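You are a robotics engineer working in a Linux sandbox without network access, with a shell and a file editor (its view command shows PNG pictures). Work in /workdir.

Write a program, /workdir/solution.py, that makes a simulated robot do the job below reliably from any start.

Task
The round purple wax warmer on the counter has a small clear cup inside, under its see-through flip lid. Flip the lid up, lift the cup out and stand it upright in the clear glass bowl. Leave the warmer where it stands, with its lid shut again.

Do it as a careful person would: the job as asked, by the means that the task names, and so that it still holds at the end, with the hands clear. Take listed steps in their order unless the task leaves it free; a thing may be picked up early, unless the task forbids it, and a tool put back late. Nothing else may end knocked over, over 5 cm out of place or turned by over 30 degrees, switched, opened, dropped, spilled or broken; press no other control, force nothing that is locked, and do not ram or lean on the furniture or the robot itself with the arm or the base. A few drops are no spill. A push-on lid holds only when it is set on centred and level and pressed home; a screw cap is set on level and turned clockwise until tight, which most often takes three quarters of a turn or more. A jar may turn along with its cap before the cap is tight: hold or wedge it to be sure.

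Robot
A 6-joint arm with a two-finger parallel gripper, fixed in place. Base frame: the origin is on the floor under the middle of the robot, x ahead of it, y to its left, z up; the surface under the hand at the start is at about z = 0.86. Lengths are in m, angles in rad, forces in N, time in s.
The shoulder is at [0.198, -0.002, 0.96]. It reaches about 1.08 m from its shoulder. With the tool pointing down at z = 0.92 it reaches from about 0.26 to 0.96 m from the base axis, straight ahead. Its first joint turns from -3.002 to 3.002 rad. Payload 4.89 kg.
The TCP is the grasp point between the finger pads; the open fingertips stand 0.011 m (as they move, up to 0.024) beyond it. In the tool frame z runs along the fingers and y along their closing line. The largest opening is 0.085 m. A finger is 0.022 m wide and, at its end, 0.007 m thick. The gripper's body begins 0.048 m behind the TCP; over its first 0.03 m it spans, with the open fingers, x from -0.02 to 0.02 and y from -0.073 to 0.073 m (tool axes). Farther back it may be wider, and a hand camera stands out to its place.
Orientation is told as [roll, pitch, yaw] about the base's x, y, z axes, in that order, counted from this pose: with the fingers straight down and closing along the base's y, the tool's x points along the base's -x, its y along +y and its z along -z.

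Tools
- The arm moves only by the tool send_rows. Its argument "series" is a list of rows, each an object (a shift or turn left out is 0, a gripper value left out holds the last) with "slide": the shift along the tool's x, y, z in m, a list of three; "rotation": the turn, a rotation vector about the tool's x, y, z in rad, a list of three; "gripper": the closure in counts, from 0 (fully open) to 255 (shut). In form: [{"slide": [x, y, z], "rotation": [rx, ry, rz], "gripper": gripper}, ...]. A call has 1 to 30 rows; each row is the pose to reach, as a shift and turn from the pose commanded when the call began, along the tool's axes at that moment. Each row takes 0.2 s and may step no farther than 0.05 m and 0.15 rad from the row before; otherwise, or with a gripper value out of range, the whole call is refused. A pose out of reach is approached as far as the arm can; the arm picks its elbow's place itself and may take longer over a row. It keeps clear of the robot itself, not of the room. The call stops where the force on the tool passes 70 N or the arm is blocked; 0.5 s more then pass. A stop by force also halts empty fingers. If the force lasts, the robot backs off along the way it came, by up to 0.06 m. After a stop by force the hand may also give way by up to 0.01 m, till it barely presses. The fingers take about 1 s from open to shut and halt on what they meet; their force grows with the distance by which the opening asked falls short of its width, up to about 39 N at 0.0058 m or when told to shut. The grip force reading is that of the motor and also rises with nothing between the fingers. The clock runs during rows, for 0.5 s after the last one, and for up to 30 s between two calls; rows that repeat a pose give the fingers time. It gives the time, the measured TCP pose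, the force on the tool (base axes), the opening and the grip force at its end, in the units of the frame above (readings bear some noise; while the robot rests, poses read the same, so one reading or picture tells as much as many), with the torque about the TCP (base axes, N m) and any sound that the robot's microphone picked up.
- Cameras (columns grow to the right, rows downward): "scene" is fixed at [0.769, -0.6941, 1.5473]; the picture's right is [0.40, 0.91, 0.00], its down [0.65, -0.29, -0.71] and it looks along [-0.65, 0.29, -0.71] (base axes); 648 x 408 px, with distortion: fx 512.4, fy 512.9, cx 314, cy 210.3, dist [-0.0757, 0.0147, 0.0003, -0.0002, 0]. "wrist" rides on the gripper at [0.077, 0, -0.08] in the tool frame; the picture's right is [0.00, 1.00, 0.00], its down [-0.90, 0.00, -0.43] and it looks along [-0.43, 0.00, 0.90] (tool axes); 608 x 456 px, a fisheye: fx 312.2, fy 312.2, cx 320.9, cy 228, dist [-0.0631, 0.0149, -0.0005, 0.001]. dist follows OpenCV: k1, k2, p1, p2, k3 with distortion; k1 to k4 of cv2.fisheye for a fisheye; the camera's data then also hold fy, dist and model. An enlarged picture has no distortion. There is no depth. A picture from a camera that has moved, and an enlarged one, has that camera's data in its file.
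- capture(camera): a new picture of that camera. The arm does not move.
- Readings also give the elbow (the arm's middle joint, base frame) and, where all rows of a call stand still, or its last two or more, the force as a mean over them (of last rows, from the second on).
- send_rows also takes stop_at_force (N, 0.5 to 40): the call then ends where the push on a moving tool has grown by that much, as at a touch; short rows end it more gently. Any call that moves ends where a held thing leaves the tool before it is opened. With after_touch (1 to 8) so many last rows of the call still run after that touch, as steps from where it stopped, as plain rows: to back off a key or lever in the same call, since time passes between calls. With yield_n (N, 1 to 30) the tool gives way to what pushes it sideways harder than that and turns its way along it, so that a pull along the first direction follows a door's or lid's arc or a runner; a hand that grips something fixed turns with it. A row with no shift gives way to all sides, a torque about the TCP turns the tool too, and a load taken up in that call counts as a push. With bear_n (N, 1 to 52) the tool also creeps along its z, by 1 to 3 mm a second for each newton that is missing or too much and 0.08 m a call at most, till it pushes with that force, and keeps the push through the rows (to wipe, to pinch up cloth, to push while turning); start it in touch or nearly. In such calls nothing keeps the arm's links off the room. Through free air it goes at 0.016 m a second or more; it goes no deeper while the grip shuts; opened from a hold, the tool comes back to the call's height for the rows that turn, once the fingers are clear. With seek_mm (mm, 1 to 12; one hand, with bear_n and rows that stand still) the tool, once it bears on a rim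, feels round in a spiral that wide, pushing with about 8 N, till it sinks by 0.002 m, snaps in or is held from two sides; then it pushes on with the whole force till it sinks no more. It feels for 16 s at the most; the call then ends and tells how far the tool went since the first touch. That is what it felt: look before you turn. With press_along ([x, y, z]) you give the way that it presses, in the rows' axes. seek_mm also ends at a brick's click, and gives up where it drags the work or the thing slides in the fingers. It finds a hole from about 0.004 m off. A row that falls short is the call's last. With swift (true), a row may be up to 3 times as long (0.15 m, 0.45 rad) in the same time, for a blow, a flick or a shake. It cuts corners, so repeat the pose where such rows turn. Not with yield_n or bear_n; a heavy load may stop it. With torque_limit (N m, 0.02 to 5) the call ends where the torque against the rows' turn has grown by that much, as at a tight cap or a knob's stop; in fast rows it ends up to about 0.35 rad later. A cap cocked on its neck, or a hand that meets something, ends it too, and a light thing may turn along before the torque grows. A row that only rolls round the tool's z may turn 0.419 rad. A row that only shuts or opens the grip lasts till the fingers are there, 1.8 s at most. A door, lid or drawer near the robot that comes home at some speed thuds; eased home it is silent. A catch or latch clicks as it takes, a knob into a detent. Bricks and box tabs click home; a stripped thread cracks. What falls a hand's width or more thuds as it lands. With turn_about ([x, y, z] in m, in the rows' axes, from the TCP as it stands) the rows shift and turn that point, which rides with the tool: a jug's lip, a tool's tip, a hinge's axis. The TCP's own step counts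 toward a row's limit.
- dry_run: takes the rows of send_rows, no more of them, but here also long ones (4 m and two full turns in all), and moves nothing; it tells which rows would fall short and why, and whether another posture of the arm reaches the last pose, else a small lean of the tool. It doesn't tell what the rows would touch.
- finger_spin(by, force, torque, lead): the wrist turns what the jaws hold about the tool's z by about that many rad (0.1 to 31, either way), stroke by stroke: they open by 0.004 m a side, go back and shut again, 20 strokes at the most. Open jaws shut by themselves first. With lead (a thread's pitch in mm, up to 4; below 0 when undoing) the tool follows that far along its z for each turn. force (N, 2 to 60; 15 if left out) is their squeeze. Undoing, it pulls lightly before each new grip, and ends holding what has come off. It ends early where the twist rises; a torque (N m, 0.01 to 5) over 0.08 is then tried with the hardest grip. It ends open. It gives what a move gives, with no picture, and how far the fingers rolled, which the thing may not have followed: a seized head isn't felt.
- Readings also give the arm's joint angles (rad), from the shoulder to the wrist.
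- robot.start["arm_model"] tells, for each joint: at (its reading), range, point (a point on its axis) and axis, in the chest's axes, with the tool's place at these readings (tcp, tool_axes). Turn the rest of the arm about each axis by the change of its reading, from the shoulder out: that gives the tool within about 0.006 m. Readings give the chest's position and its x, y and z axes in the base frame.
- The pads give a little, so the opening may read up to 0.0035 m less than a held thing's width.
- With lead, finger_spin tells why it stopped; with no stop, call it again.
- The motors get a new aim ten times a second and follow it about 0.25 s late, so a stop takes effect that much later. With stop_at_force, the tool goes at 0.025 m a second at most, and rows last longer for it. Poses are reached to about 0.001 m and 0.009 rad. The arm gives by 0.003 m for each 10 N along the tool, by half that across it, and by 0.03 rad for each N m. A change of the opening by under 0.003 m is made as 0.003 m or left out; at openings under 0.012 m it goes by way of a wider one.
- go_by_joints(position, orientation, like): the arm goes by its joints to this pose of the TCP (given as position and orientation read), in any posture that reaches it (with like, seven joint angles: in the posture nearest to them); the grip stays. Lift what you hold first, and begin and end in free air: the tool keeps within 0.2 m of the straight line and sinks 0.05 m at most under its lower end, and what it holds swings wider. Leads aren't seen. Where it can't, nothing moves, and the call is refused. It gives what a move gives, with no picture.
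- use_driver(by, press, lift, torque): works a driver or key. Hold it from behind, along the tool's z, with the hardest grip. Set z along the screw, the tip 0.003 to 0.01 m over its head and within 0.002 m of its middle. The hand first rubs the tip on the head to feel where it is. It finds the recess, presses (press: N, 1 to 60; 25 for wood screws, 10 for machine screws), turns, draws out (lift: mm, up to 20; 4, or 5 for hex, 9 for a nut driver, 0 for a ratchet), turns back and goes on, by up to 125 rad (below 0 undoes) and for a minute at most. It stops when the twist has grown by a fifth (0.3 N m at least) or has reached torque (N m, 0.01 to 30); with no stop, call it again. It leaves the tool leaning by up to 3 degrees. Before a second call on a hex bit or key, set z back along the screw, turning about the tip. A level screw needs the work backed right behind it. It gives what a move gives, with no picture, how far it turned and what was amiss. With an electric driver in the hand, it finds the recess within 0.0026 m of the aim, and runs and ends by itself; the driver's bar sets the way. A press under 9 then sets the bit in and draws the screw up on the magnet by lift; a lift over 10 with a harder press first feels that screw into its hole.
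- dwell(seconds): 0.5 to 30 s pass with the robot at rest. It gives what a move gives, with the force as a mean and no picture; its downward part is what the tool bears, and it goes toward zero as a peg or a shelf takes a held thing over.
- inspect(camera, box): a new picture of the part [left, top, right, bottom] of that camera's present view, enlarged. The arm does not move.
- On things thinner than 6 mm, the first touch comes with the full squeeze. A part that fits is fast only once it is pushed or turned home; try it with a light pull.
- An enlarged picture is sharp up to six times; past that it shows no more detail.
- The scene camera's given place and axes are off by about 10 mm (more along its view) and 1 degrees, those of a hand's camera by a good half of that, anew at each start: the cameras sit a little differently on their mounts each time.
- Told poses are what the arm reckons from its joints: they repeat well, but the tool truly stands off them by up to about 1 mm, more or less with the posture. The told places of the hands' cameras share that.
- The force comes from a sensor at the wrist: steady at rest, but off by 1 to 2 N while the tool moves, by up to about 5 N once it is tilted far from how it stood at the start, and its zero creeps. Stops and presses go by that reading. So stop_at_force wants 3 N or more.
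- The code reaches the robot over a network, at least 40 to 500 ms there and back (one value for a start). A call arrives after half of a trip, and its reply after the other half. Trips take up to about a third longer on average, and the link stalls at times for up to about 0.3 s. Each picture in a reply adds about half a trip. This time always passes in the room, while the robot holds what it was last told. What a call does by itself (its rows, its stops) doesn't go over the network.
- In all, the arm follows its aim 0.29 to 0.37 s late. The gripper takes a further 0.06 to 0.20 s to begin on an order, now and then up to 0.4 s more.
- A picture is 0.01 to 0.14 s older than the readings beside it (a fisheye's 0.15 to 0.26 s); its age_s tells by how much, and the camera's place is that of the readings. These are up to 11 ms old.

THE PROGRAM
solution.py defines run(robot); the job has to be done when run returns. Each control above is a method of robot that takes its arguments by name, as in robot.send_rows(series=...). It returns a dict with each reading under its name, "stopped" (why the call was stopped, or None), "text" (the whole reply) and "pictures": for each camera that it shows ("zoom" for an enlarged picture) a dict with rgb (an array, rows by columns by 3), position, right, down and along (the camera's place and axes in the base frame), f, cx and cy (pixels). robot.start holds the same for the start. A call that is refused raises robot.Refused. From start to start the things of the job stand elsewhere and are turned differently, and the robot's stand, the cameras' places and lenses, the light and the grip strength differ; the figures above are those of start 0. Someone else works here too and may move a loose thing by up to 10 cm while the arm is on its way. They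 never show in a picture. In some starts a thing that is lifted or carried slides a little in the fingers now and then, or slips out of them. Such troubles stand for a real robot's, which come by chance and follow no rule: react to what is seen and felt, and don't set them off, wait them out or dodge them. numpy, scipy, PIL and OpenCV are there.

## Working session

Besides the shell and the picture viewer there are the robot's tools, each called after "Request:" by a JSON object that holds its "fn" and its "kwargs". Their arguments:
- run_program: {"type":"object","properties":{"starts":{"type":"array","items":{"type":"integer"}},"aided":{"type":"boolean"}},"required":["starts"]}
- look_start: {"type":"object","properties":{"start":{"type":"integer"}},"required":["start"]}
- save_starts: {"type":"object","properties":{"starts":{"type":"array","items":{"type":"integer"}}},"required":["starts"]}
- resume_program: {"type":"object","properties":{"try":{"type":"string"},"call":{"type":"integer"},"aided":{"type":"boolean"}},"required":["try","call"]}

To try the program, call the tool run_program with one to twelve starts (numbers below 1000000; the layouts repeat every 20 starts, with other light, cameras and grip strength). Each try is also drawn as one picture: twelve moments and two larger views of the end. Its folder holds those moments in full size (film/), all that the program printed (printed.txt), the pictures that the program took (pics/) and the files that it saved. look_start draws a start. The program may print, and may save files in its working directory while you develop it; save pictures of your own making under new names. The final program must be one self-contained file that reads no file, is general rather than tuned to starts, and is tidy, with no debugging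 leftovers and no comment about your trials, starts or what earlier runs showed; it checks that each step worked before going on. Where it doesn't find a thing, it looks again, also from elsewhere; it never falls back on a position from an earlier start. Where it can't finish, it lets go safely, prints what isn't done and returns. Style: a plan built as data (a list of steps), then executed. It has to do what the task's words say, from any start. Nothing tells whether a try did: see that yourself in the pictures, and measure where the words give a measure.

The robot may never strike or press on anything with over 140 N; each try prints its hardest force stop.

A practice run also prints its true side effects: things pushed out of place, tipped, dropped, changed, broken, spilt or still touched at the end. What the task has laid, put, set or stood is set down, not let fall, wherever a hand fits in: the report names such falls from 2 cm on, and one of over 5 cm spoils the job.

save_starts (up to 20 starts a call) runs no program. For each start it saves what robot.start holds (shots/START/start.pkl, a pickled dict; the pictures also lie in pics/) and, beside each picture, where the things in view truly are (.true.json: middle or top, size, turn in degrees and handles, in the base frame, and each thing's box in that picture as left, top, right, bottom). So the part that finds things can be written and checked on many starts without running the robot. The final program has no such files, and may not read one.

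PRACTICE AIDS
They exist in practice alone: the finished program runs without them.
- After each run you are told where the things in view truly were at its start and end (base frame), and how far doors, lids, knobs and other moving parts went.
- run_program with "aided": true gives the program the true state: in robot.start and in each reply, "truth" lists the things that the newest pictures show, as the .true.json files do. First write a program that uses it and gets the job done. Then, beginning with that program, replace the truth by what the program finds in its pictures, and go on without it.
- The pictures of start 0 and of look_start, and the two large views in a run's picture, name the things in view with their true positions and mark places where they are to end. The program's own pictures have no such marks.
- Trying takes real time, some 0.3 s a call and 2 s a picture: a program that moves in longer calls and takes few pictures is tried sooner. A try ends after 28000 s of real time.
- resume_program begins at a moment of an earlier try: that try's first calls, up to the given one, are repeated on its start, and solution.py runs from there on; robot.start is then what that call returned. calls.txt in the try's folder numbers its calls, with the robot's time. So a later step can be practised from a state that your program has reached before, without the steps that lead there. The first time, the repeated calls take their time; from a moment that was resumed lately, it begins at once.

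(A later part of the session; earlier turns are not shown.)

Request:
{"fn": "run_program", "kwargs": {"starts": [776674,887795,998816,137,258,379,480,501,622,743,864,985]}}

```text
start 776674: the program ran to its end; ended at 92 s after 51 calls; force stops 0; side effects: none; picture: runs/027_start776674/film.png
truly, at the start (base frame, m): dose cup middle [0.37, -0.77, 0.934], turned 0.0 degrees; glass blending bowl middle [0.161, -0.574, 0.885], turned 163.0 degrees; wax warmer lid middle [0.37, -0.769, 0.973], turned to -0.0 degrees (shut 0.0, open 105.0); wax puck middle [0.369, -0.548, 0.871], turned -173.0 degrees; wax puck dish middle [0.375, -0.57, 0.867], turned -173.0 degrees; wax puck middle [0.353, -0.595, 0.871], turned -173.0 degrees; wax puck middle [0.404, -0.587, 0.871], turned -173.0 degrees; wax warmer dial middle [0.37, -0.669, 0.888], turned to 0.0 degrees (shut 0.0, open 140.0); tumbler middle [0.03, -0.54, 0.908], turned 180.0 degrees
truly, at the end (base frame, m): dose cup middle [0.162, -0.573, 0.885], turned 0.0 degrees; glass blending bowl middle [0.161, -0.574, 0.885], turned 163.0 degrees; wax warmer lid middle [0.37, -0.769, 0.973], turned to -0.0 degrees (shut 0.0, open 105.0); wax warmer plug middle [0.36, -0.961, 1.03], turned -180.0 degrees; towel warmer plug middle [0.43, -0.961, 1.03], turned -180.0 degrees; facial steamer plug middle [0.29, -0.961, 1.03], turned -180.0 degrees; wax warmer middle [0.37, -0.764, 0.912], turned -180.0 degrees; wax warmer dial middle [0.37, -0.669, 0.888], turned to 0.0 degrees (shut 0.0, open 140.0); wax warmer cord middle [0.363, -0.922, 0.906]; wax puck middle [0.353, -0.595, 0.871], turned -173.0 degrees; wax puck middle [0.404, -0.587, 0.871], turned -173.0 degrees; towel warmer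 cord middle [0.481, -0.925, 0.894]; wax puck dish middle [0.375, -0.57, 0.867], turned -173.0 degrees; facial steamer middle [0.135, -0.79, 0.977], turned -180.0 degrees; wax puck middle [0.369, -0.548, 0.871], turned -173.0 degrees; facial steamer cord middle [0.231, -0.924, 0.887]
truly, parts that move: wax warmer lid turns from 0 (shut) to 105 (open) degrees: -0 at the start, -0 to 102.2 on the way, -0 at the end; wax warmer dial turns from 0 (shut) to 140 (open) degrees: 0 at the start, 0 to 0 on the way, 0 at the end; facial steamer switch turns from 0 (shut) to 44 (open) degrees: -0 at the start, -0 to -0 on the way, -0 at the end; towel warmer door turns from 0 (shut) to 110 (open) degrees: 0 at the start, 0 to 0 on the way, 0 at the end
Done: the cup stands in the bowl and the warmer's lid is shut.

start 887795: the program ran to its end; ended at 91 s after 49 calls; force stops 0; side effects: none; picture: runs/027_start887795/film.png
truly, at the start (base frame, m): dose cup middle [0.42, -0.72, 0.934], turned 0.0 degrees; glass blending bowl middle [0.198, -0.44, 0.885], turned -91.0 degrees; wax warmer lid middle [0.42, -0.719, 0.973], turned to -0.0 degrees (shut 0.0, open 105.0); wax puck middle [0.419, -0.498, 0.871], turned -173.0 degrees; wax puck middle [0.403, -0.545, 0.871], turned -173.0 degrees; wax puck dish middle [0.425, -0.52, 0.867], turned -173.0 degrees; wax puck middle [0.454, -0.537, 0.871], turned -173.0 degrees; wax warmer dial middle [0.42, -0.619, 0.888], turned to 0.0 degrees (shut 0.0, open 140.0); tumbler middle [0.08, -0.49, 0.908], turned 180.0 degrees; wax warmer middle [0.42, -0.714, 0.912], turned -180.0 degrees; facial steamer switch middle [0.19, -0.661, 0.886], turned to -0.0 degrees (shut 0.0, open 44.0); facial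 steamer middle [0.185, -0.74, 0.977], turned -180.0 degrees; towel warmer door middle [0.759, -0.568, 1.019], turned to 0.0 degrees (shut 0.0, open 110.0)
truly, at the end (base frame, m): dose cup middle [0.199, -0.438, 0.885], turned -9.0 degrees; glass blending bowl middle [0.198, -0.44, 0.885], turned -91.0 degrees; wax warmer lid middle [0.42, -0.719, 0.973], turned to -0.0 degrees (shut 0.0, open 105.0); wax warmer plug middle [0.41, -0.911, 1.03], turned -180.0 degrees; towel warmer plug middle [0.48, -0.911, 1.03], turned -180.0 degrees; facial steamer plug middle [0.34, -0.911, 1.03], turned -180.0 degrees; wax warmer middle [0.42, -0.714, 0.912], turned -180.0 degrees; wax warmer dial middle [0.42, -0.619, 0.888], turned to 0.0 degrees (shut 0.0, open 140.0); wax warmer cord middle [0.413, -0.872, 0.906]; wax puck middle [0.403, -0.545, 0.871], turned -173.0 degrees; towel warmer cord middle [0.531, -0.875, 0.894]; wax puck middle [0.454, -0.537, 0.871], turned -173.0 degrees; facial steamer middle [0.185, -0.74, 0.977], turned -180.0 degrees; facial steamer cord middle [0.281, -0.874, 0.887]; wax puck dish middle [0.425, -0.52, 0.867], turned -173.0 degrees; wax puck middle [0.419, -0.498, 0.871], turned -173.0 degrees
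truly, parts that move: wax warmer lid turns from 0 (shut) to 105 (open) degrees: -0 at the start, -0 to 102.1 on the way, -0 at the end; wax warmer dial turns from 0 (shut) to 140 (open) degrees: 0 at the start, 0 to 0 on the way, 0 at the end; facial steamer switch turns from 0 (shut) to 44 (open) degrees: -0 at the start, -0 to -0 on the way, -0 at the end; towel warmer door turns from 0 (shut) to 110 (open) degrees: 0 at the start, 0 to 0 on the way, 0 at the end
Done: the cup stands in the bowl and the warmer's lid is shut.

start 998816: the program ran to its end; ended at 89 s after 49 calls; force stops 0; side effects: none; picture: runs/027_start998816/film.png
truly, at the start (base frame, m): dose cup middle [0.37, -0.67, 0.934], turned 0.0 degrees; glass blending bowl middle [0.141, -0.468, 0.885], turned -176.0 degrees; wax warmer lid middle [0.37, -0.669, 0.973], turned to -0.0 degrees (shut 0.0, open 105.0); tumbler middle [0.03, -0.44, 0.908], turned 180.0 degrees; facial steamer switch middle [0.14, -0.611, 0.886], turned to -0.0 degrees (shut 0.0, open 44.0); facial steamer middle [0.135, -0.69, 0.977], turned -180.0 degrees; makeup sponge middle [-0.09, -0.42, 0.882]; brush drying rack middle [-0.11, -0.6, 0.932], turned 180.0 degrees; makeup sponge middle [-0.14, -0.42, 0.882]; wax puck middle [0.353, -0.495, 0.871], turned -173.0 degrees; wax warmer dial middle [0.37, -0.569, 0.888], turned to 0.0 degrees (shut 0.0, open 140.0); wax puck middle [0.369, -0.448, 0.871], turned -173.0 degrees; wax puck dish middle [0.375, -0.47, 0.867], turned -173.0 degrees; wax warmer middle [0.37, -0.664, 0.912], turned -180.0 degrees; wax puck middle [0.404, -0.487, 0.871], turned -173.0 degrees; facial steamer plug middle [0.29, -0.861, 1.03], turned -180.0 degrees
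truly, at the end (base frame, m): dose cup middle [0.14, -0.468, 0.885], turned -1.0 degrees; glass blending bowl middle [0.141, -0.468, 0.885], turned -176.0 degrees; wax warmer lid middle [0.37, -0.669, 0.973], turned to -0.0 degrees (shut 0.0, open 105.0); wax warmer plug middle [0.36, -0.861, 1.03], turned -180.0 degrees; towel warmer plug middle [0.43, -0.861, 1.03], turned -180.0 degrees; facial steamer plug middle [0.29, -0.861, 1.03], turned -180.0 degrees; bath oil jar middle [0.405, -0.905, 1.238], turned 177.0 degrees; wax warmer middle [0.37, -0.664, 0.912], turned -180.0 degrees; bath oil jar lid middle [0.405, -0.905, 1.273], turned 177.0 degrees; wax warmer dial middle [0.37, -0.569, 0.888], turned to 0.0 degrees (shut 0.0, open 140.0); wax warmer cord middle [0.363, -0.822, 0.906]; bath oil jar middle [0.227, -0.931, 1.238], turned 174.0 degrees; bath oil jar lid middle [0.227, -0.931, 1.273], turned 174.0 degrees; towel warmer cord middle [0.481, -0.825, 0.894]; wax puck middle [0.353, -0.495, 0.871], turned -173.0 degrees; wax puck middle [0.404, -0.487, 0.871], turned -173.0 degrees
truly, parts that move: wax warmer lid turns from 0 (shut) to 105 (open) degrees: -0 at the start, -0 to 102.4 on the way, -0 at the end; facial steamer switch turns from 0 (shut) to 44 (open) degrees: -0 at the start, -0 to -0 on the way, -0 at the end; wax warmer dial turns from 0 (shut) to 140 (open) degrees: 0 at the start, 0 to 0 on the way, 0 at the end; towel warmer door turns from 0 (shut) to 110 (open) degrees: 0 at the start, 0 to 0 on the way, 0 at the end
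Done: the cup stands in the bowl and the warmer's lid is shut.

start 137: the program ran to its end; ended at 102 s after 49 calls; force stops 0; side effects: none; picture: runs/027_start137/film.png
truly, at the start (base frame, m): dose cup middle [0.47, -0.72, 0.934], turned 0.0 degrees; glass blending bowl middle [0.249, -0.569, 0.885], turned -1.0 degrees; wax warmer lid middle [0.47, -0.719, 0.973], turned to -0.0 degrees (shut 0.0, open 105.0); wax puck middle [0.469, -0.498, 0.871], turned -173.0 degrees
truly, at the end (base frame, m): dose cup middle [0.25, -0.569, 0.885], turned 0.0 degrees; glass blending bowl middle [0.249, -0.569, 0.885], turned -1.0 degrees; wax warmer lid middle [0.47, -0.719, 0.973], turned to -0.0 degrees (shut 0.0, open 105.0); wax warmer plug middle [0.46, -0.911, 1.03], turned -180.0 degrees; towel warmer plug middle [0.53, -0.911, 1.03], turned -180.0 degrees; facial steamer plug middle [0.39, -0.911, 1.03], turned -180.0 degrees; wax warmer middle [0.47, -0.714, 0.912], turned -180.0 degrees; wax warmer dial middle [0.47, -0.619, 0.888], turned to 0.0 degrees (shut 0.0, open 140.0); wax warmer cord middle [0.463, -0.872, 0.906]; bath oil jar middle [0.327, -0.981, 1.238], turned 174.0 degrees; wax puck middle [0.453, -0.545, 0.871], turned -173.0 degrees; wax puck middle [0.504, -0.537, 0.871], turned -173.0 degrees; bath oil jar lid middle [0.327, -0.981, 1.273], turned 174.0 degrees; towel warmer cord middle [0.581, -0.875, 0.894]; facial steamer middle [0.235, -0.74, 0.977], turned -180.0 degrees; wax puck dish middle [0.475, -0.52, 0.867], turned -173.0 degrees
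truly, parts that move: wax warmer lid turns from 0 (shut) to 105 (open) degrees: -0 at the start, -0 to 102 on the way, -0 at the end; wax warmer dial turns from 0 (shut) to 140 (open) degrees: 0 at the start, 0 to 0 on the way, 0 at the end; facial steamer switch turns from 0 (shut) to 44 (open) degrees: -0 at the start, -0 to -0 on the way, -0 at the end; top left counter drawer slides from 0 (shut) to 359 (open) mm: 0 at the start, 0 to 0 on the way, 0 at the end
Done: the cup stands in the bowl and the warmer's lid is shut.

start 258: the program ran to its end; ended at 95 s after 49 calls; force stops 0; side effects: none; picture: runs/027_start258/film.png
truly, at the start (base frame, m): dose cup middle [0.42, -0.67, 0.934], turned 0.0 degrees; glass blending bowl middle [0.228, -0.398, 0.885], turned -128.0 degrees; wax warmer lid middle [0.42, -0.669, 0.973], turned to -0.0 degrees (shut 0.0, open 105.0); wax puck middle [0.403, -0.495, 0.871], turned -173.0 degrees; wax puck middle [0.419, -0.448, 0.871], turned -173.0 degrees; tumbler middle [0.08, -0.44, 0.908], turned 180.0 degrees; wax puck dish middle [0.425, -0.47, 0.867], turned -173.0 degrees; facial steamer switch middle [0.19, -0.611, 0.886], turned to -0.0 degrees (shut 0.0, open 44.0); wax warmer dial middle [0.42, -0.569, 0.888], turned to 0.0 degrees (shut 0.0, open 140.0); wax puck middle [0.454, -0.487, 0.871], turned -173.0 degrees; facial steamer middle [0.185, -0.69, 0.977], turned -180.0 degrees; wax warmer middle [0.42, -0.664, 0.912], turned -180.0 degrees; makeup sponge middle [-0.04, -0.42, 0.882]; brush drying rack middle [-0.06, -0.6, 0.932], turned 180.0 degrees; facial steamer plug middle [0.34, -0.861, 1.03], turned -180.0 degrees; facial steamer cord middle [0.281, -0.824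, 0.887]
truly, at the end (base frame, m): dose cup middle [0.225, -0.397, 0.885], turned 1.0 degrees; glass blending bowl middle [0.228, -0.398, 0.885], turned -128.0 degrees; wax warmer lid middle [0.42, -0.669, 0.973], turned to -0.0 degrees (shut 0.0, open 105.0); wax warmer plug middle [0.41, -0.861, 1.03], turned -180.0 degrees; towel warmer plug middle [0.48, -0.861, 1.03], turned -180.0 degrees; facial steamer plug middle [0.34, -0.861, 1.03], turned -180.0 degrees; wax warmer middle [0.42, -0.664, 0.912], turned -180.0 degrees; wax warmer dial middle [0.42, -0.569, 0.888], turned to 0.0 degrees (shut 0.0, open 140.0); wax warmer cord middle [0.413, -0.822, 0.906]; towel warmer cord middle [0.531, -0.825, 0.894]; wax puck middle [0.403, -0.495, 0.871], turned -173.0 degrees; wax puck middle [0.454, -0.487, 0.871], turned -173.0 degrees; facial steamer middle [0.185, -0.69, 0.977], turned -180.0 degrees; facial steamer cord middle [0.281, -0.824, 0.887]; wax puck dish middle [0.425, -0.47, 0.867], turned -173.0 degrees; wax puck middle [0.419, -0.448, 0.871], turned -173.0 degrees
truly, parts that move: wax warmer lid turns from 0 (shut) to 105 (open) degrees: -0 at the start, -0 to 102.4 on the way, -0 at the end; facial steamer switch turns from 0 (shut) to 44 (open) degrees: -0 at the start, -0 to -0 on the way, -0 at the end; wax warmer dial turns from 0 (shut) to 140 (open) degrees: 0 at the start, 0 to 0 on the way, 0 at the end; towel warmer door turns from 0 (shut) to 110 (open) degrees: 0 at the start, 0 to 0 on the way, 0 at the end; top left counter drawer slides from 0 (shut) to 359 (open) mm: 0 at the start, 0 to 0 on the way, 0 at the end
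Done: the cup stands in the bowl and the warmer's lid is shut.

start 379: the program ran to its end; ended at 90 s after 50 calls; force stops 0; side effects: none; picture: runs/027_start379/film.png
truly, at the start (base frame, m): dose cup middle [0.47, -0.67, 0.934], turned 0.0 degrees; glass blending bowl middle [0.26, -0.517, 0.885], turned -117.0 degrees; wax warmer lid middle [0.47, -0.669, 0.973], turned to -0.0 degrees (shut 0.0, open 105.0); brush drying rack middle [-0.01, -0.6, 0.932], turned 180.0 degrees; hair dryer middle [-0.258, -0.6, 0.978], turned 180.0 degrees; makeup sponge middle [-0.04, -0.42, 0.882]; makeup sponge middle [0.01, -0.42, 0.882]; powder brush middle [-0.17, -0.43, 0.867], turned -90.0 degrees; hair dryer stand middle [-0.27, -0.6, 0.897], turned 180.0 degrees; tumbler middle [0.13, -0.44, 0.908], turned 180.0 degrees; foundation brush middle [-0.17, -0.39, 0.866], turned -90.0 degrees; facial steamer middle [0.235, -0.69, 0.977], turned -180.0 degrees; hair dryer cord middle [-0.243, -0.785, 0.874]; nail polish bottle middle [-0.104, -0.926, 1.218], turned -179.0 degrees; nail polish bottle middle [0.049, -0.922, 1.218], turned 179.0 degrees; facial steamer switch middle [0.24, -0.611, 0.886], turned to -0.0 degrees (shut 0.0, open 44.0)
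truly, at the end (base frame, m): dose cup middle [0.262, -0.516, 0.885], turned 0.0 degrees; glass blending bowl middle [0.26, -0.517, 0.885], turned -116.0 degrees; wax warmer lid middle [0.47, -0.669, 0.973], turned to -0.0 degrees (shut 0.0, open 105.0); wax warmer plug middle [0.46, -0.861, 1.03], turned -180.0 degrees; towel warmer plug middle [0.53, -0.861, 1.03], turned -180.0 degrees; facial steamer plug middle [0.39, -0.861, 1.03], turned -180.0 degrees; bath oil jar middle [0.505, -0.905, 1.238], turned 177.0 degrees; wax warmer middle [0.47, -0.664, 0.912], turned -180.0 degrees; bath oil jar lid middle [0.505, -0.905, 1.273], turned 177.0 degrees; wax warmer dial middle [0.47, -0.569, 0.888], turned to 0.0 degrees (shut 0.0, open 140.0); wax warmer cord middle [0.463, -0.822, 0.906]; bath oil jar middle [0.327, -0.931, 1.238], turned 174.0 degrees; bath oil jar lid middle [0.327, -0.931, 1.273], turned 174.0 degrees; towel warmer cord middle [0.581, -0.825, 0.894]; wax puck middle [0.453, -0.495, 0.871], turned -173.0 degrees; wax puck middle [0.504, -0.487, 0.871], turned -173.0 degrees
truly, parts that move: wax warmer lid turns from 0 (shut) to 105 (open) degrees: -0 at the start, -0 to 102 on the way, -0 at the end; facial steamer switch turns from 0 (shut) to 44 (open) degrees: -0 at the start, -0 to -0 on the way, -0 at the end; wax warmer dial turns from 0 (shut) to 140 (open) degrees: 0 at the start, 0 to 0 on the way, 0 at the end; top left counter drawer slides from 0 (shut) to 359 (open) mm: 0 at the start, 0 to 0 on the way, 0 at the end
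Done: the cup stands in the bowl and the warmer's lid is shut.

start 480: the program ran to its end; ended at 105 s after 49 calls; force stops 0; side effects: none; picture: runs/027_start480/film.png
truly, at the start (base frame, m): dose cup middle [0.42, -0.67, 0.934], turned 0.0 degrees; glass blending bowl middle [0.27, -0.4, 0.885], turned -169.0 degrees; wax warmer lid middle [0.42, -0.669, 0.973], turned to -0.0 degrees (shut 0.0, open 105.0); wax puck middle [0.419, -0.448, 0.871], turned -173.0 degrees; wax puck middle [0.403, -0.495, 0.871], turned -173.0 degrees; wax puck dish middle [0.425, -0.47, 0.867], turned -173.0 degrees; wax puck middle [0.454, -0.487, 0.871], turned -173.0 degrees; wax warmer dial middle [0.42, -0.569, 0.888], turned to 0.0 degrees (shut 0.0, open 140.0); tumbler middle [0.08, -0.44, 0.908], turned 180.0 degrees; facial steamer switch middle [0.19, -0.611, 0.886], turned to -0.0 degrees (shut 0.0, open 44.0); wax warmer middle [0.42, -0.664, 0.912], turned -180.0 degrees; facial steamer middle [0.185, -0.69, 0.977], turned -180.0 degrees; makeup sponge middle [-0.04, -0.42, 0.882]
truly, at the end (base frame, m): dose cup middle [0.272, -0.397, 0.885], turned 6.0 degrees; glass blending bowl middle [0.27, -0.4, 0.885], turned -169.0 degrees; wax warmer lid middle [0.42, -0.669, 0.973], turned to -0.0 degrees (shut 0.0, open 105.0); wax warmer plug middle [0.41, -0.861, 1.03], turned -180.0 degrees; towel warmer plug middle [0.48, -0.861, 1.03], turned -180.0 degrees; facial steamer plug middle [0.34, -0.861, 1.03], turned -180.0 degrees; wax warmer middle [0.42, -0.664, 0.912], turned -180.0 degrees; wax warmer dial middle [0.42, -0.569, 0.888], turned to 0.0 degrees (shut 0.0, open 140.0); wax warmer cord middle [0.413, -0.822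, 0.906]; towel warmer cord middle [0.531, -0.825, 0.894]; wax puck middle [0.403, -0.495, 0.871], turned -173.0 degrees; wax puck middle [0.454, -0.487, 0.871], turned -173.0 degrees; facial steamer cord middle [0.281, -0.824, 0.887]; facial steamer middle [0.185, -0.69, 0.977], turned -180.0 degrees; wax puck dish middle [0.425, -0.47, 0.867], turned -173.0 degrees; wax puck middle [0.419, -0.448, 0.871], turned -173.0 degrees
truly, parts that move: wax warmer lid turns from 0 (shut) to 105 (open) degrees: -0 at the start, -0 to 102 on the way, -0 at the end; wax warmer dial turns from 0 (shut) to 140 (open) degrees: 0 at the start, 0 to 0 on the way, 0 at the end; facial steamer switch turns from 0 (shut) to 44 (open) degrees: -0 at the start, -0 to -0 on the way, -0 at the end; towel warmer door turns from 0 (shut) to 110 (open) degrees: 0 at the start, 0 to 0 on the way, 0 at the end; top left counter drawer slides from 0 (shut) to 359 (open) mm: 0 at the start, 0 to 0 on the way, 0 at the end
Done: the cup stands in the bowl and the warmer's lid is shut.

start 501: the program ran to its end; ended at 95 s after 49 calls; force stops 0; side effects: none; picture: runs/027_start501/film.png
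truly, at the start (base frame, m): dose cup middle [0.37, -0.72, 0.934], turned 0.0 degrees; glass blending bowl middle [0.218, -0.488, 0.885], turned 58.0 degrees; wax warmer lid middle [0.37, -0.719, 0.973], turned to -0.0 degrees (shut 0.0, open 105.0); brush drying rack middle [-0.11, -0.65, 0.932], turned 180.0 degrees; nail polish bottle middle [-0.051, -0.972, 1.218], turned 179.0 degrees; nail polish cap middle [-0.051, -0.972, 1.253], turned 179.0 degrees; facial steamer middle [0.135, -0.74, 0.977], turned -180.0 degrees; nail polish bottle middle [0.075, -0.975, 1.218], turned 179.0 degrees; nail polish cap middle [0.075, -0.975, 1.253], turned 179.0 degrees; hair dryer middle [-0.358, -0.65, 0.978], turned 180.0 degrees; facial steamer switch middle [0.14, -0.661, 0.886], turned to -0.0 degrees (shut 0.0, open 44.0); hair dryer cord middle [-0.343, -0.835, 0.874]; tumbler middle [0.03, -0.49, 0.908], turned 180.0 degrees; makeup sponge middle [-0.09, -0.47, 0.882]; makeup sponge middle [-0.14, -0.47, 0.882]; hair dryer stand middle [-0.37, -0.65, 0.897], turned 180.0 degrees
truly, at the end (base frame, m): dose cup middle [0.213, -0.489, 0.885], turned 14.0 degrees; glass blending bowl middle [0.218, -0.488, 0.885], turned 58.0 degrees; wax warmer lid middle [0.37, -0.719, 0.973], turned to -0.0 degrees (shut 0.0, open 105.0); wax warmer plug middle [0.36, -0.911, 1.03], turned -180.0 degrees; towel warmer plug middle [0.43, -0.911, 1.03], turned -180.0 degrees; facial steamer plug middle [0.29, -0.911, 1.03], turned -180.0 degrees; bath oil jar middle [0.405, -0.955, 1.238], turned 177.0 degrees; wax warmer middle [0.37, -0.714, 0.912], turned -180.0 degrees; bath oil jar lid middle [0.405, -0.955, 1.273], turned 177.0 degrees; wax warmer dial middle [0.37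, -0.619, 0.888], turned to 0.0 degrees (shut 0.0, open 140.0); wax warmer cord middle [0.363, -0.872, 0.906]; bath oil jar middle [0.227, -0.981, 1.238], turned 174.0 degrees; towel warmer cord middle [0.481, -0.875, 0.894]; wax puck middle [0.353, -0.545, 0.871], turned -173.0 degrees; wax puck middle [0.404, -0.537, 0.871], turned -173.0 degrees; facial steamer middle [0.135, -0.74, 0.977], turned -180.0 degrees
truly, parts that move: wax warmer lid turns from 0 (shut) to 105 (open) degrees: -0 at the start, -0 to 102.5 on the way, -0 at the end; facial steamer switch turns from 0 (shut) to 44 (open) degrees: -0 at the start, -0 to -0 on the way, -0 at the end; wax warmer dial turns from 0 (shut) to 140 (open) degrees: 0 at the start, 0 to 0 on the way, 0 at the end; towel warmer door turns from 0 (shut) to 110 (open) degrees: 0 at the start, 0 to 0 on the way, 0 at the end; top left counter drawer slides from 0 (shut) to 359 (open) mm: 0 at the start, 0 to 0 on the way, 0 at the end
Done: the cup stands in the bowl and the warmer's lid is shut.

start 622: the program ran to its end; ended at 94 s after 49 calls; force stops 0; side effects: none; picture: runs/027_start622/film.png
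truly, at the start (base frame, m): dose cup middle [0.47, -0.67, 0.934], turned 0.0 degrees; glass blending bowl middle [0.273, -0.411, 0.885], turned -150.0 degrees; wax warmer lid middle [0.47, -0.669, 0.973], turned to -0.0 degrees (shut 0.0, open 105.0); facial steamer middle [0.235, -0.69, 0.977], turned -180.0 degrees; facial steamer switch middle [0.24, -0.611, 0.886], turned to -0.0 degrees (shut 0.0, open 44.0); tumbler middle [0.13, -0.44, 0.908], turned 180.0 degrees; brush drying rack middle [-0.01, -0.6, 0.932], turned 180.0 degrees; makeup sponge middle [0.01, -0.42, 0.882]; makeup sponge middle [-0.04, -0.42, 0.882]; nail polish bottle middle [0.175, -0.925, 1.218], turned 179.0 degrees; facial steamer plug middle [0.39, -0.861, 1.03], turned -180.0 degrees; nail polish cap middle [0.175, -0.925, 1.253], turned 179.0 degrees; facial steamer cord middle [0.331, -0.824, 0.887]; nail polish bottle middle [0.049, -0.922, 1.218], turned 179.0 degrees; wax warmer dial middle [0.47, -0.569, 0.888], turned to 0.0 degrees (shut 0.0, open 140.0); wax warmer middle [0.47, -0.664, 0.912], turned -180.0 degrees
truly, at the end (base frame, m): dose cup middle [0.272, -0.41, 0.885], turned 0.0 degrees; glass blending bowl middle [0.273, -0.411, 0.885], turned -149.0 degrees; wax warmer lid middle [0.47, -0.669, 0.973], turned to -0.0 degrees (shut 0.0, open 105.0); wax warmer plug middle [0.46, -0.861, 1.03], turned -180.0 degrees; towel warmer plug middle [0.53, -0.861, 1.03], turned -180.0 degrees; facial steamer plug middle [0.39, -0.861, 1.03], turned -180.0 degrees; wax warmer middle [0.47, -0.664, 0.912], turned -180.0 degrees; wax warmer dial middle [0.47, -0.569, 0.888], turned to 0.0 degrees (shut 0.0, open 140.0); wax warmer cord middle [0.463, -0.822, 0.906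]; towel warmer cord middle [0.581, -0.825, 0.894]; wax puck middle [0.453, -0.495, 0.871], turned -173.0 degrees; wax puck middle [0.504, -0.487, 0.871], turned -173.0 degrees; facial steamer cord middle [0.331, -0.824, 0.887]; facial steamer middle [0.235, -0.69, 0.977], turned -180.0 degrees; wax puck dish middle [0.475, -0.47, 0.867], turned -173.0 degrees; wax puck middle [0.469, -0.448, 0.871], turned -173.0 degrees
truly, parts that move: wax warmer lid turns from 0 (shut) to 105 (open) degrees: -0 at the start, -0 to 102 on the way, -0 at the end; facial steamer switch turns from 0 (shut) to 44 (open) degrees: -0 at the start, -0 to -0 on the way, -0 at the end; wax warmer dial turns from 0 (shut) to 140 (open) degrees: 0 at the start, 0 to 0 on the way, 0 at the end; towel warmer door turns from 0 (shut) to 110 (open) degrees: 0 at the start, 0 to 0 on the way, 0 at the end; top left counter drawer slides from 0 (shut) to 359 (open) mm: 0 at the start, 0 to 0 on the way, 0 at the end
Done: the cup stands in the bowl and the warmer's lid is shut.

start 743: the program ran to its end; ended at 90 s after 49 calls; force stops 0; side effects: none; picture: runs/027_start743/film.png
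truly, at the start (base frame, m): dose cup middle [0.47, -0.77, 0.934], turned 0.0 degrees; glass blending bowl middle [0.293, -0.519, 0.885], turned 157.0 degrees; wax warmer lid middle [0.47, -0.769, 0.973], turned to -0.0 degrees (shut 0.0, open 105.0); wax puck middle [0.469, -0.548, 0.871], turned -173.0 degrees; wax puck dish middle [0.475, -0.57, 0.867], turned -173.0 degrees; wax puck middle [0.504, -0.587, 0.871], turned -173.0 degrees; wax puck middle [0.453, -0.595, 0.871], turned -173.0 degrees; wax warmer dial middle [0.47, -0.669, 0.888], turned to 0.0 degrees (shut 0.0, open 140.0)
truly, at the end (base frame, m): dose cup middle [0.292, -0.519, 0.885], turned -1.0 degrees; glass blending bowl middle [0.293, -0.519, 0.885], turned 157.0 degrees; wax warmer lid middle [0.47, -0.769, 0.973], turned to -0.0 degrees (shut 0.0, open 105.0); wax warmer plug middle [0.46, -0.961, 1.03], turned -180.0 degrees; wax warmer middle [0.47, -0.764, 0.912], turned -180.0 degrees; facial steamer plug middle [0.39, -0.961, 1.03], turned -180.0 degrees; towel warmer plug middle [0.53, -0.961, 1.03], turned -180.0 degrees; wax warmer dial middle [0.47, -0.669, 0.888], turned to 0.0 degrees (shut 0.0, open 140.0); wax warmer cord middle [0.463, -0.922, 0.906]; wax puck middle [0.453, -0.595, 0.871], turned -173.0 degrees; wax puck middle [0.504, -0.587, 0.871], turned -173.0 degrees; bath oil jar middle [0.327, -1.031, 1.238], turned 174.0 degrees; wax puck dish middle [0.475, -0.57, 0.867], turned -173.0 degrees; facial steamer middle [0.235, -0.79, 0.977], turned -180.0 degrees; wax puck middle [0.469, -0.548, 0.871], turned -173.0 degrees; facial steamer switch middle [0.24, -0.711, 0.886], turned to -0.0 degrees (shut 0.0, open 44.0)
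truly, parts that move: wax warmer lid turns from 0 (shut) to 105 (open) degrees: -0 at the start, -0 to 101.2 on the way, -0 at the end; wax warmer dial turns from 0 (shut) to 140 (open) degrees: 0 at the start, 0 to 0 on the way, 0 at the end; facial steamer switch turns from 0 (shut) to 44 (open) degrees: -0 at the start, -0 to -0 on the way, -0 at the end; towel warmer door turns from 0 (shut) to 110 (open) degrees: 0 at the start, 0 to 0 on the way, 0 at the end; top left counter drawer slides from 0 (shut) to 359 (open) mm: 0 at the start, 0 to 0 on the way, 0 at the end
Done: the cup stands in the bowl and the warmer's lid is shut.

start 864: the program ran to its end; ended at 90 s after 49 calls; force stops 0; side effects: none; picture: runs/027_start864/film.png
truly, at the start (base frame, m): dose cup middle [0.42, -0.72, 0.934], turned 0.0 degrees; glass blending bowl middle [0.228, -0.496, 0.885], turned 150.0 degrees; wax warmer lid middle [0.42, -0.719, 0.973], turned to -0.0 degrees (shut 0.0, open 105.0); wax puck middle [0.419, -0.498, 0.871], turned -173.0 degrees; wax puck dish middle [0.425, -0.52, 0.867], turned -173.0 degrees; wax puck middle [0.454, -0.537, 0.871], turned -173.0 degrees; wax puck middle [0.403, -0.545, 0.871], turned -173.0 degrees
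truly, at the end (base frame, m): dose cup middle [0.227, -0.495, 0.885], turned -12.0 degrees; glass blending bowl middle [0.228, -0.496, 0.885], turned 150.0 degrees; wax warmer lid middle [0.42, -0.719, 0.973], turned to -0.0 degrees (shut 0.0, open 105.0); wax warmer plug middle [0.41, -0.911, 1.03], turned -180.0 degrees; towel warmer plug middle [0.48, -0.911, 1.03], turned -180.0 degrees; facial steamer plug middle [0.34, -0.911, 1.03], turned -180.0 degrees; wax warmer middle [0.42, -0.714, 0.912], turned -180.0 degrees; wax warmer dial middle [0.42, -0.619, 0.888], turned to 0.0 degrees (shut 0.0, open 140.0); wax warmer cord middle [0.413, -0.872, 0.906]; bath oil jar middle [0.277, -0.981, 1.238], turned 174.0 degrees; wax puck middle [0.403, -0.545, 0.871], turned -173.0 degrees; towel warmer cord middle [0.531, -0.875, 0.894]; wax puck middle [0.454, -0.537, 0.871], turned -173.0 degrees; facial steamer middle [0.185, -0.74, 0.977], turned -180.0 degrees; facial steamer cord middle [0.281, -0.874, 0.887]; wax puck dish middle [0.425, -0.52, 0.867], turned -173.0 degrees
truly, parts that move: wax warmer lid turns from 0 (shut) to 105 (open) degrees: -0 at the start, -0 to 101.7 on the way, -0 at the end; wax warmer dial turns from 0 (shut) to 140 (open) degrees: 0 at the start, 0 to 0 on the way, 0 at the end; facial steamer switch turns from 0 (shut) to 44 (open) degrees: -0 at the start, -0 to -0 on the way, -0 at the end; top left counter drawer slides from 0 (shut) to 359 (open) mm: 0 at the start, 0 to 0 on the way, 0 at the end
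Done: the cup stands in the bowl and the warmer's lid is shut.

start 985: the program ran to its end; ended at 97 s after 49 calls; force stops 0; side effects: none; picture: runs/027_start985/film.png
truly, at the start (base frame, m): dose cup middle [0.47, -0.72, 0.934], turned 0.0 degrees; glass blending bowl middle [0.31, -0.486, 0.885], turned 62.0 degrees; wax warmer lid middle [0.47, -0.719, 0.973], turned to -0.0 degrees (shut 0.0, open 105.0); tumbler middle [0.13, -0.49, 0.908], turned 180.0 degrees; brush drying rack middle [-0.01, -0.65, 0.932], turned 180.0 degrees; facial steamer middle [0.235, -0.74, 0.977], turned -180.0 degrees; facial steamer switch middle [0.24, -0.661, 0.886], turned to -0.0 degrees (shut 0.0, open 44.0); makeup sponge middle [0.01, -0.47, 0.882]; makeup sponge middle [-0.04, -0.47, 0.882]; powder brush middle [-0.17, -0.48, 0.867], turned -90.0 degrees; foundation brush middle [-0.17, -0.44, 0.866], turned -90.0 degrees; hair dryer middle [-0.258, -0.65, 0.978], turned 180.0 degrees; nail polish bottle middle [0.049, -0.972, 1.218], turned 179.0 degrees; nail polish bottle middle [0.175, -0.975, 1.218], turned 179.0 degrees; wax puck middle [0.453, -0.545, 0.871], turned -173.0 degrees; facial steamer cord middle [0.331, -0.874, 0.887]
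truly, at the end (base frame, m): dose cup middle [0.311, -0.487, 0.885], turned -6.0 degrees; glass blending bowl middle [0.31, -0.486, 0.885], turned 63.0 degrees; wax warmer lid middle [0.47, -0.719, 0.973], turned to -0.0 degrees (shut 0.0, open 105.0); wax warmer plug middle [0.46, -0.911, 1.03], turned -180.0 degrees; towel warmer plug middle [0.53, -0.911, 1.03], turned -180.0 degrees; facial steamer plug middle [0.39, -0.911, 1.03], turned -180.0 degrees; wax warmer middle [0.47, -0.714, 0.912], turned -180.0 degrees; wax warmer dial middle [0.47, -0.619, 0.888], turned to 0.0 degrees (shut 0.0, open 140.0); wax warmer cord middle [0.463, -0.872, 0.906]; wax puck middle [0.453, -0.545, 0.871], turned -173.0 degrees; wax puck middle [0.504, -0.537, 0.871], turned -173.0 degrees; towel warmer cord middle [0.581, -0.875, 0.894]; facial steamer middle [0.235, -0.74, 0.977], turned -180.0 degrees; wax puck dish middle [0.475, -0.52, 0.867], turned -173.0 degrees; facial steamer cord middle [0.331, -0.874, 0.887]; wax puck middle [0.469, -0.498, 0.871], turned -173.0 degrees
truly, parts that move: wax warmer lid turns from 0 (shut) to 105 (open) degrees: -0 at the start, -0 to 102.1 on the way, -0 at the end; facial steamer switch turns from 0 (shut) to 44 (open) degrees: -0 at the start, -0 to -0 on the way, -0 at the end; wax warmer dial turns from 0 (shut) to 140 (open) degrees: 0 at the start, 0 to 0 on the way, 0 at the end; towel warmer door turns from 0 (shut) to 110 (open) degrees: 0 at the start, 0 to 0 on the way, 0 at the end; top left counter drawer slides from 0 (shut) to 359 (open) mm: 0 at the start, 0 to 0 on the way, 0 at the end
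Done: the cup stands in the bowl and the warmer's lid is shut.
```

View /workdir/runs/027_start501/film.png

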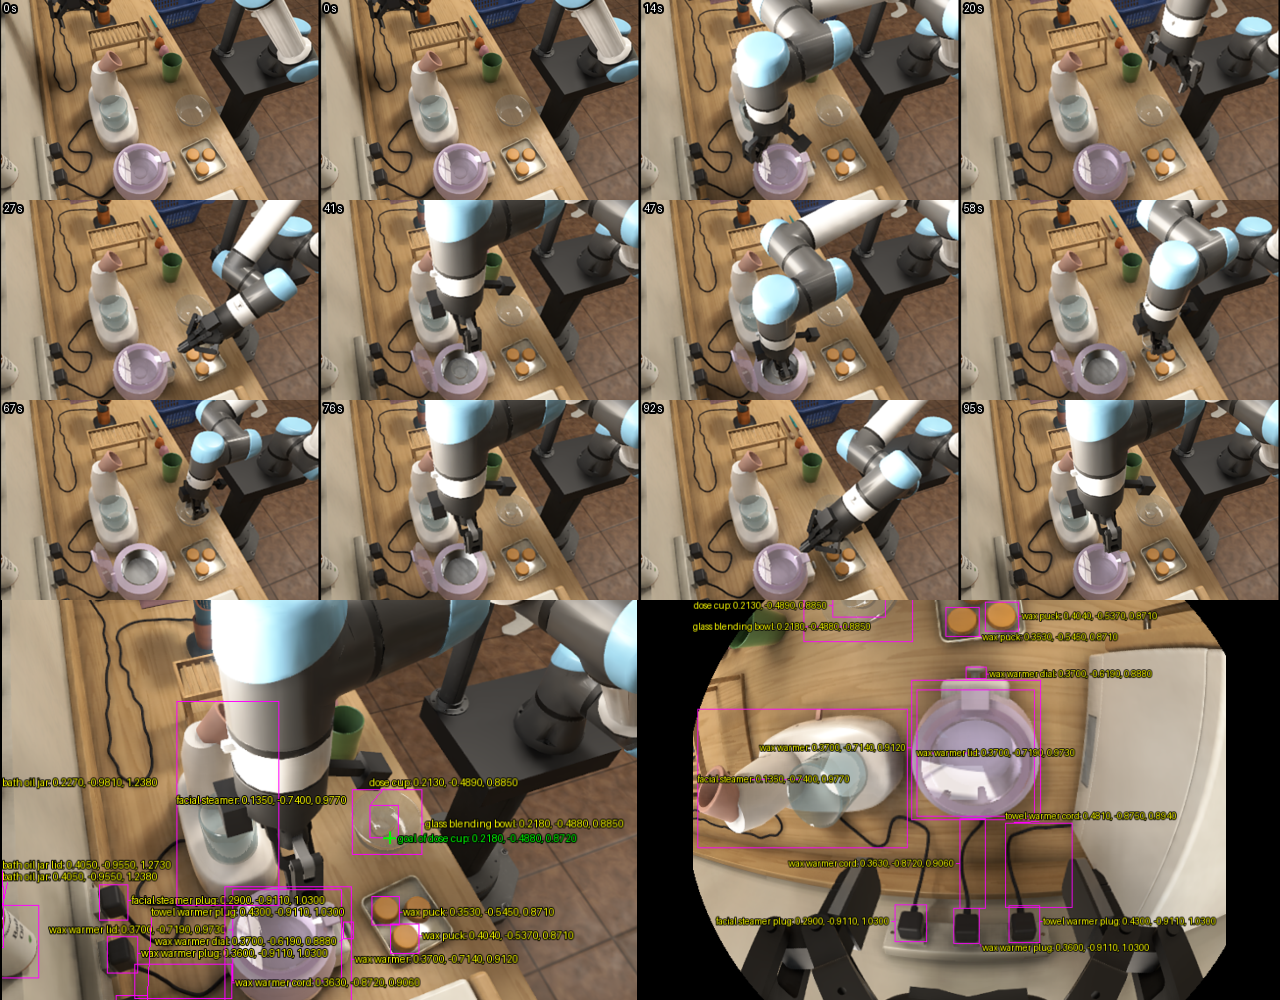

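```bash
cd /workdir && ls runs/027_start501 runs/027_start501/film && grep -l Setback runs/027_*/printed.txt; cat runs/027_*/printed.txt | sort | uniq -c; cmp main.py solution.py && echo same
```

```text
runs/027_start501:
calls.txt
film
film.png
pics
printed.txt
solution.py

runs/027_start501/film:
00_0s.png
01_0s.png
02_14s.png
03_20s.png
04_27s.png
05_41s.png
06_47s.png
07_58s.png
08_67s.png
09_76s.png
10_92s.png
11_95s.png
     12 Done: the cup stands in the bowl and the warmer's lid is shut.
same
```

```bash
cd /workdir && ls runs/027_start501/pics | grep png && cat runs/027_start501/calls.txt | cut -c1-110 | tail -22
```

```text
000_scene.png
000_wrist.png
001_scene.png
004_wrist.png
007_wrist.png
010_wrist.png
012_wrist.png
015_wrist.png
017_wrist.png
026_wrist.png
028_wrist.png
030_wrist.png
042_wrist.png
044_wrist.png
050_wrist.png
053_wrist.png
062_wrist.png
28 52.5 s send_rows
29 54.4 s send_rows
30 56.4 s send_rows
31 58.4 s send_rows
32 61.3 s send_rows
33 61.4 s capture
34 63.2 s send_rows
35 63.3 s capture
36 67.4 s send_rows
37 68.7 s send_rows
38 70.5 s send_rows
39 72.1 s send_rows
40 72.3 s capture
41 75.6 s send_rows
42 75.8 s capture
43 78.7 s send_rows
44 80.1 s send_rows
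45 86.4 s send_rows
46 90.7 s send_rows
47 91.7 s send_rows
48 94.5 s send_rows
49 94.7 s capture
```

View /workdir/runs/027_start501/pics/050_wrist.png

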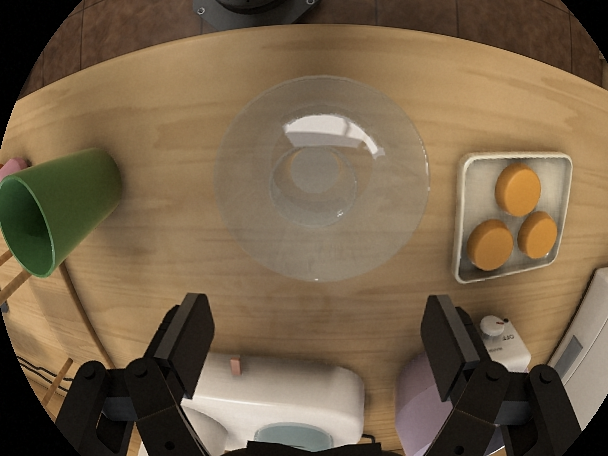

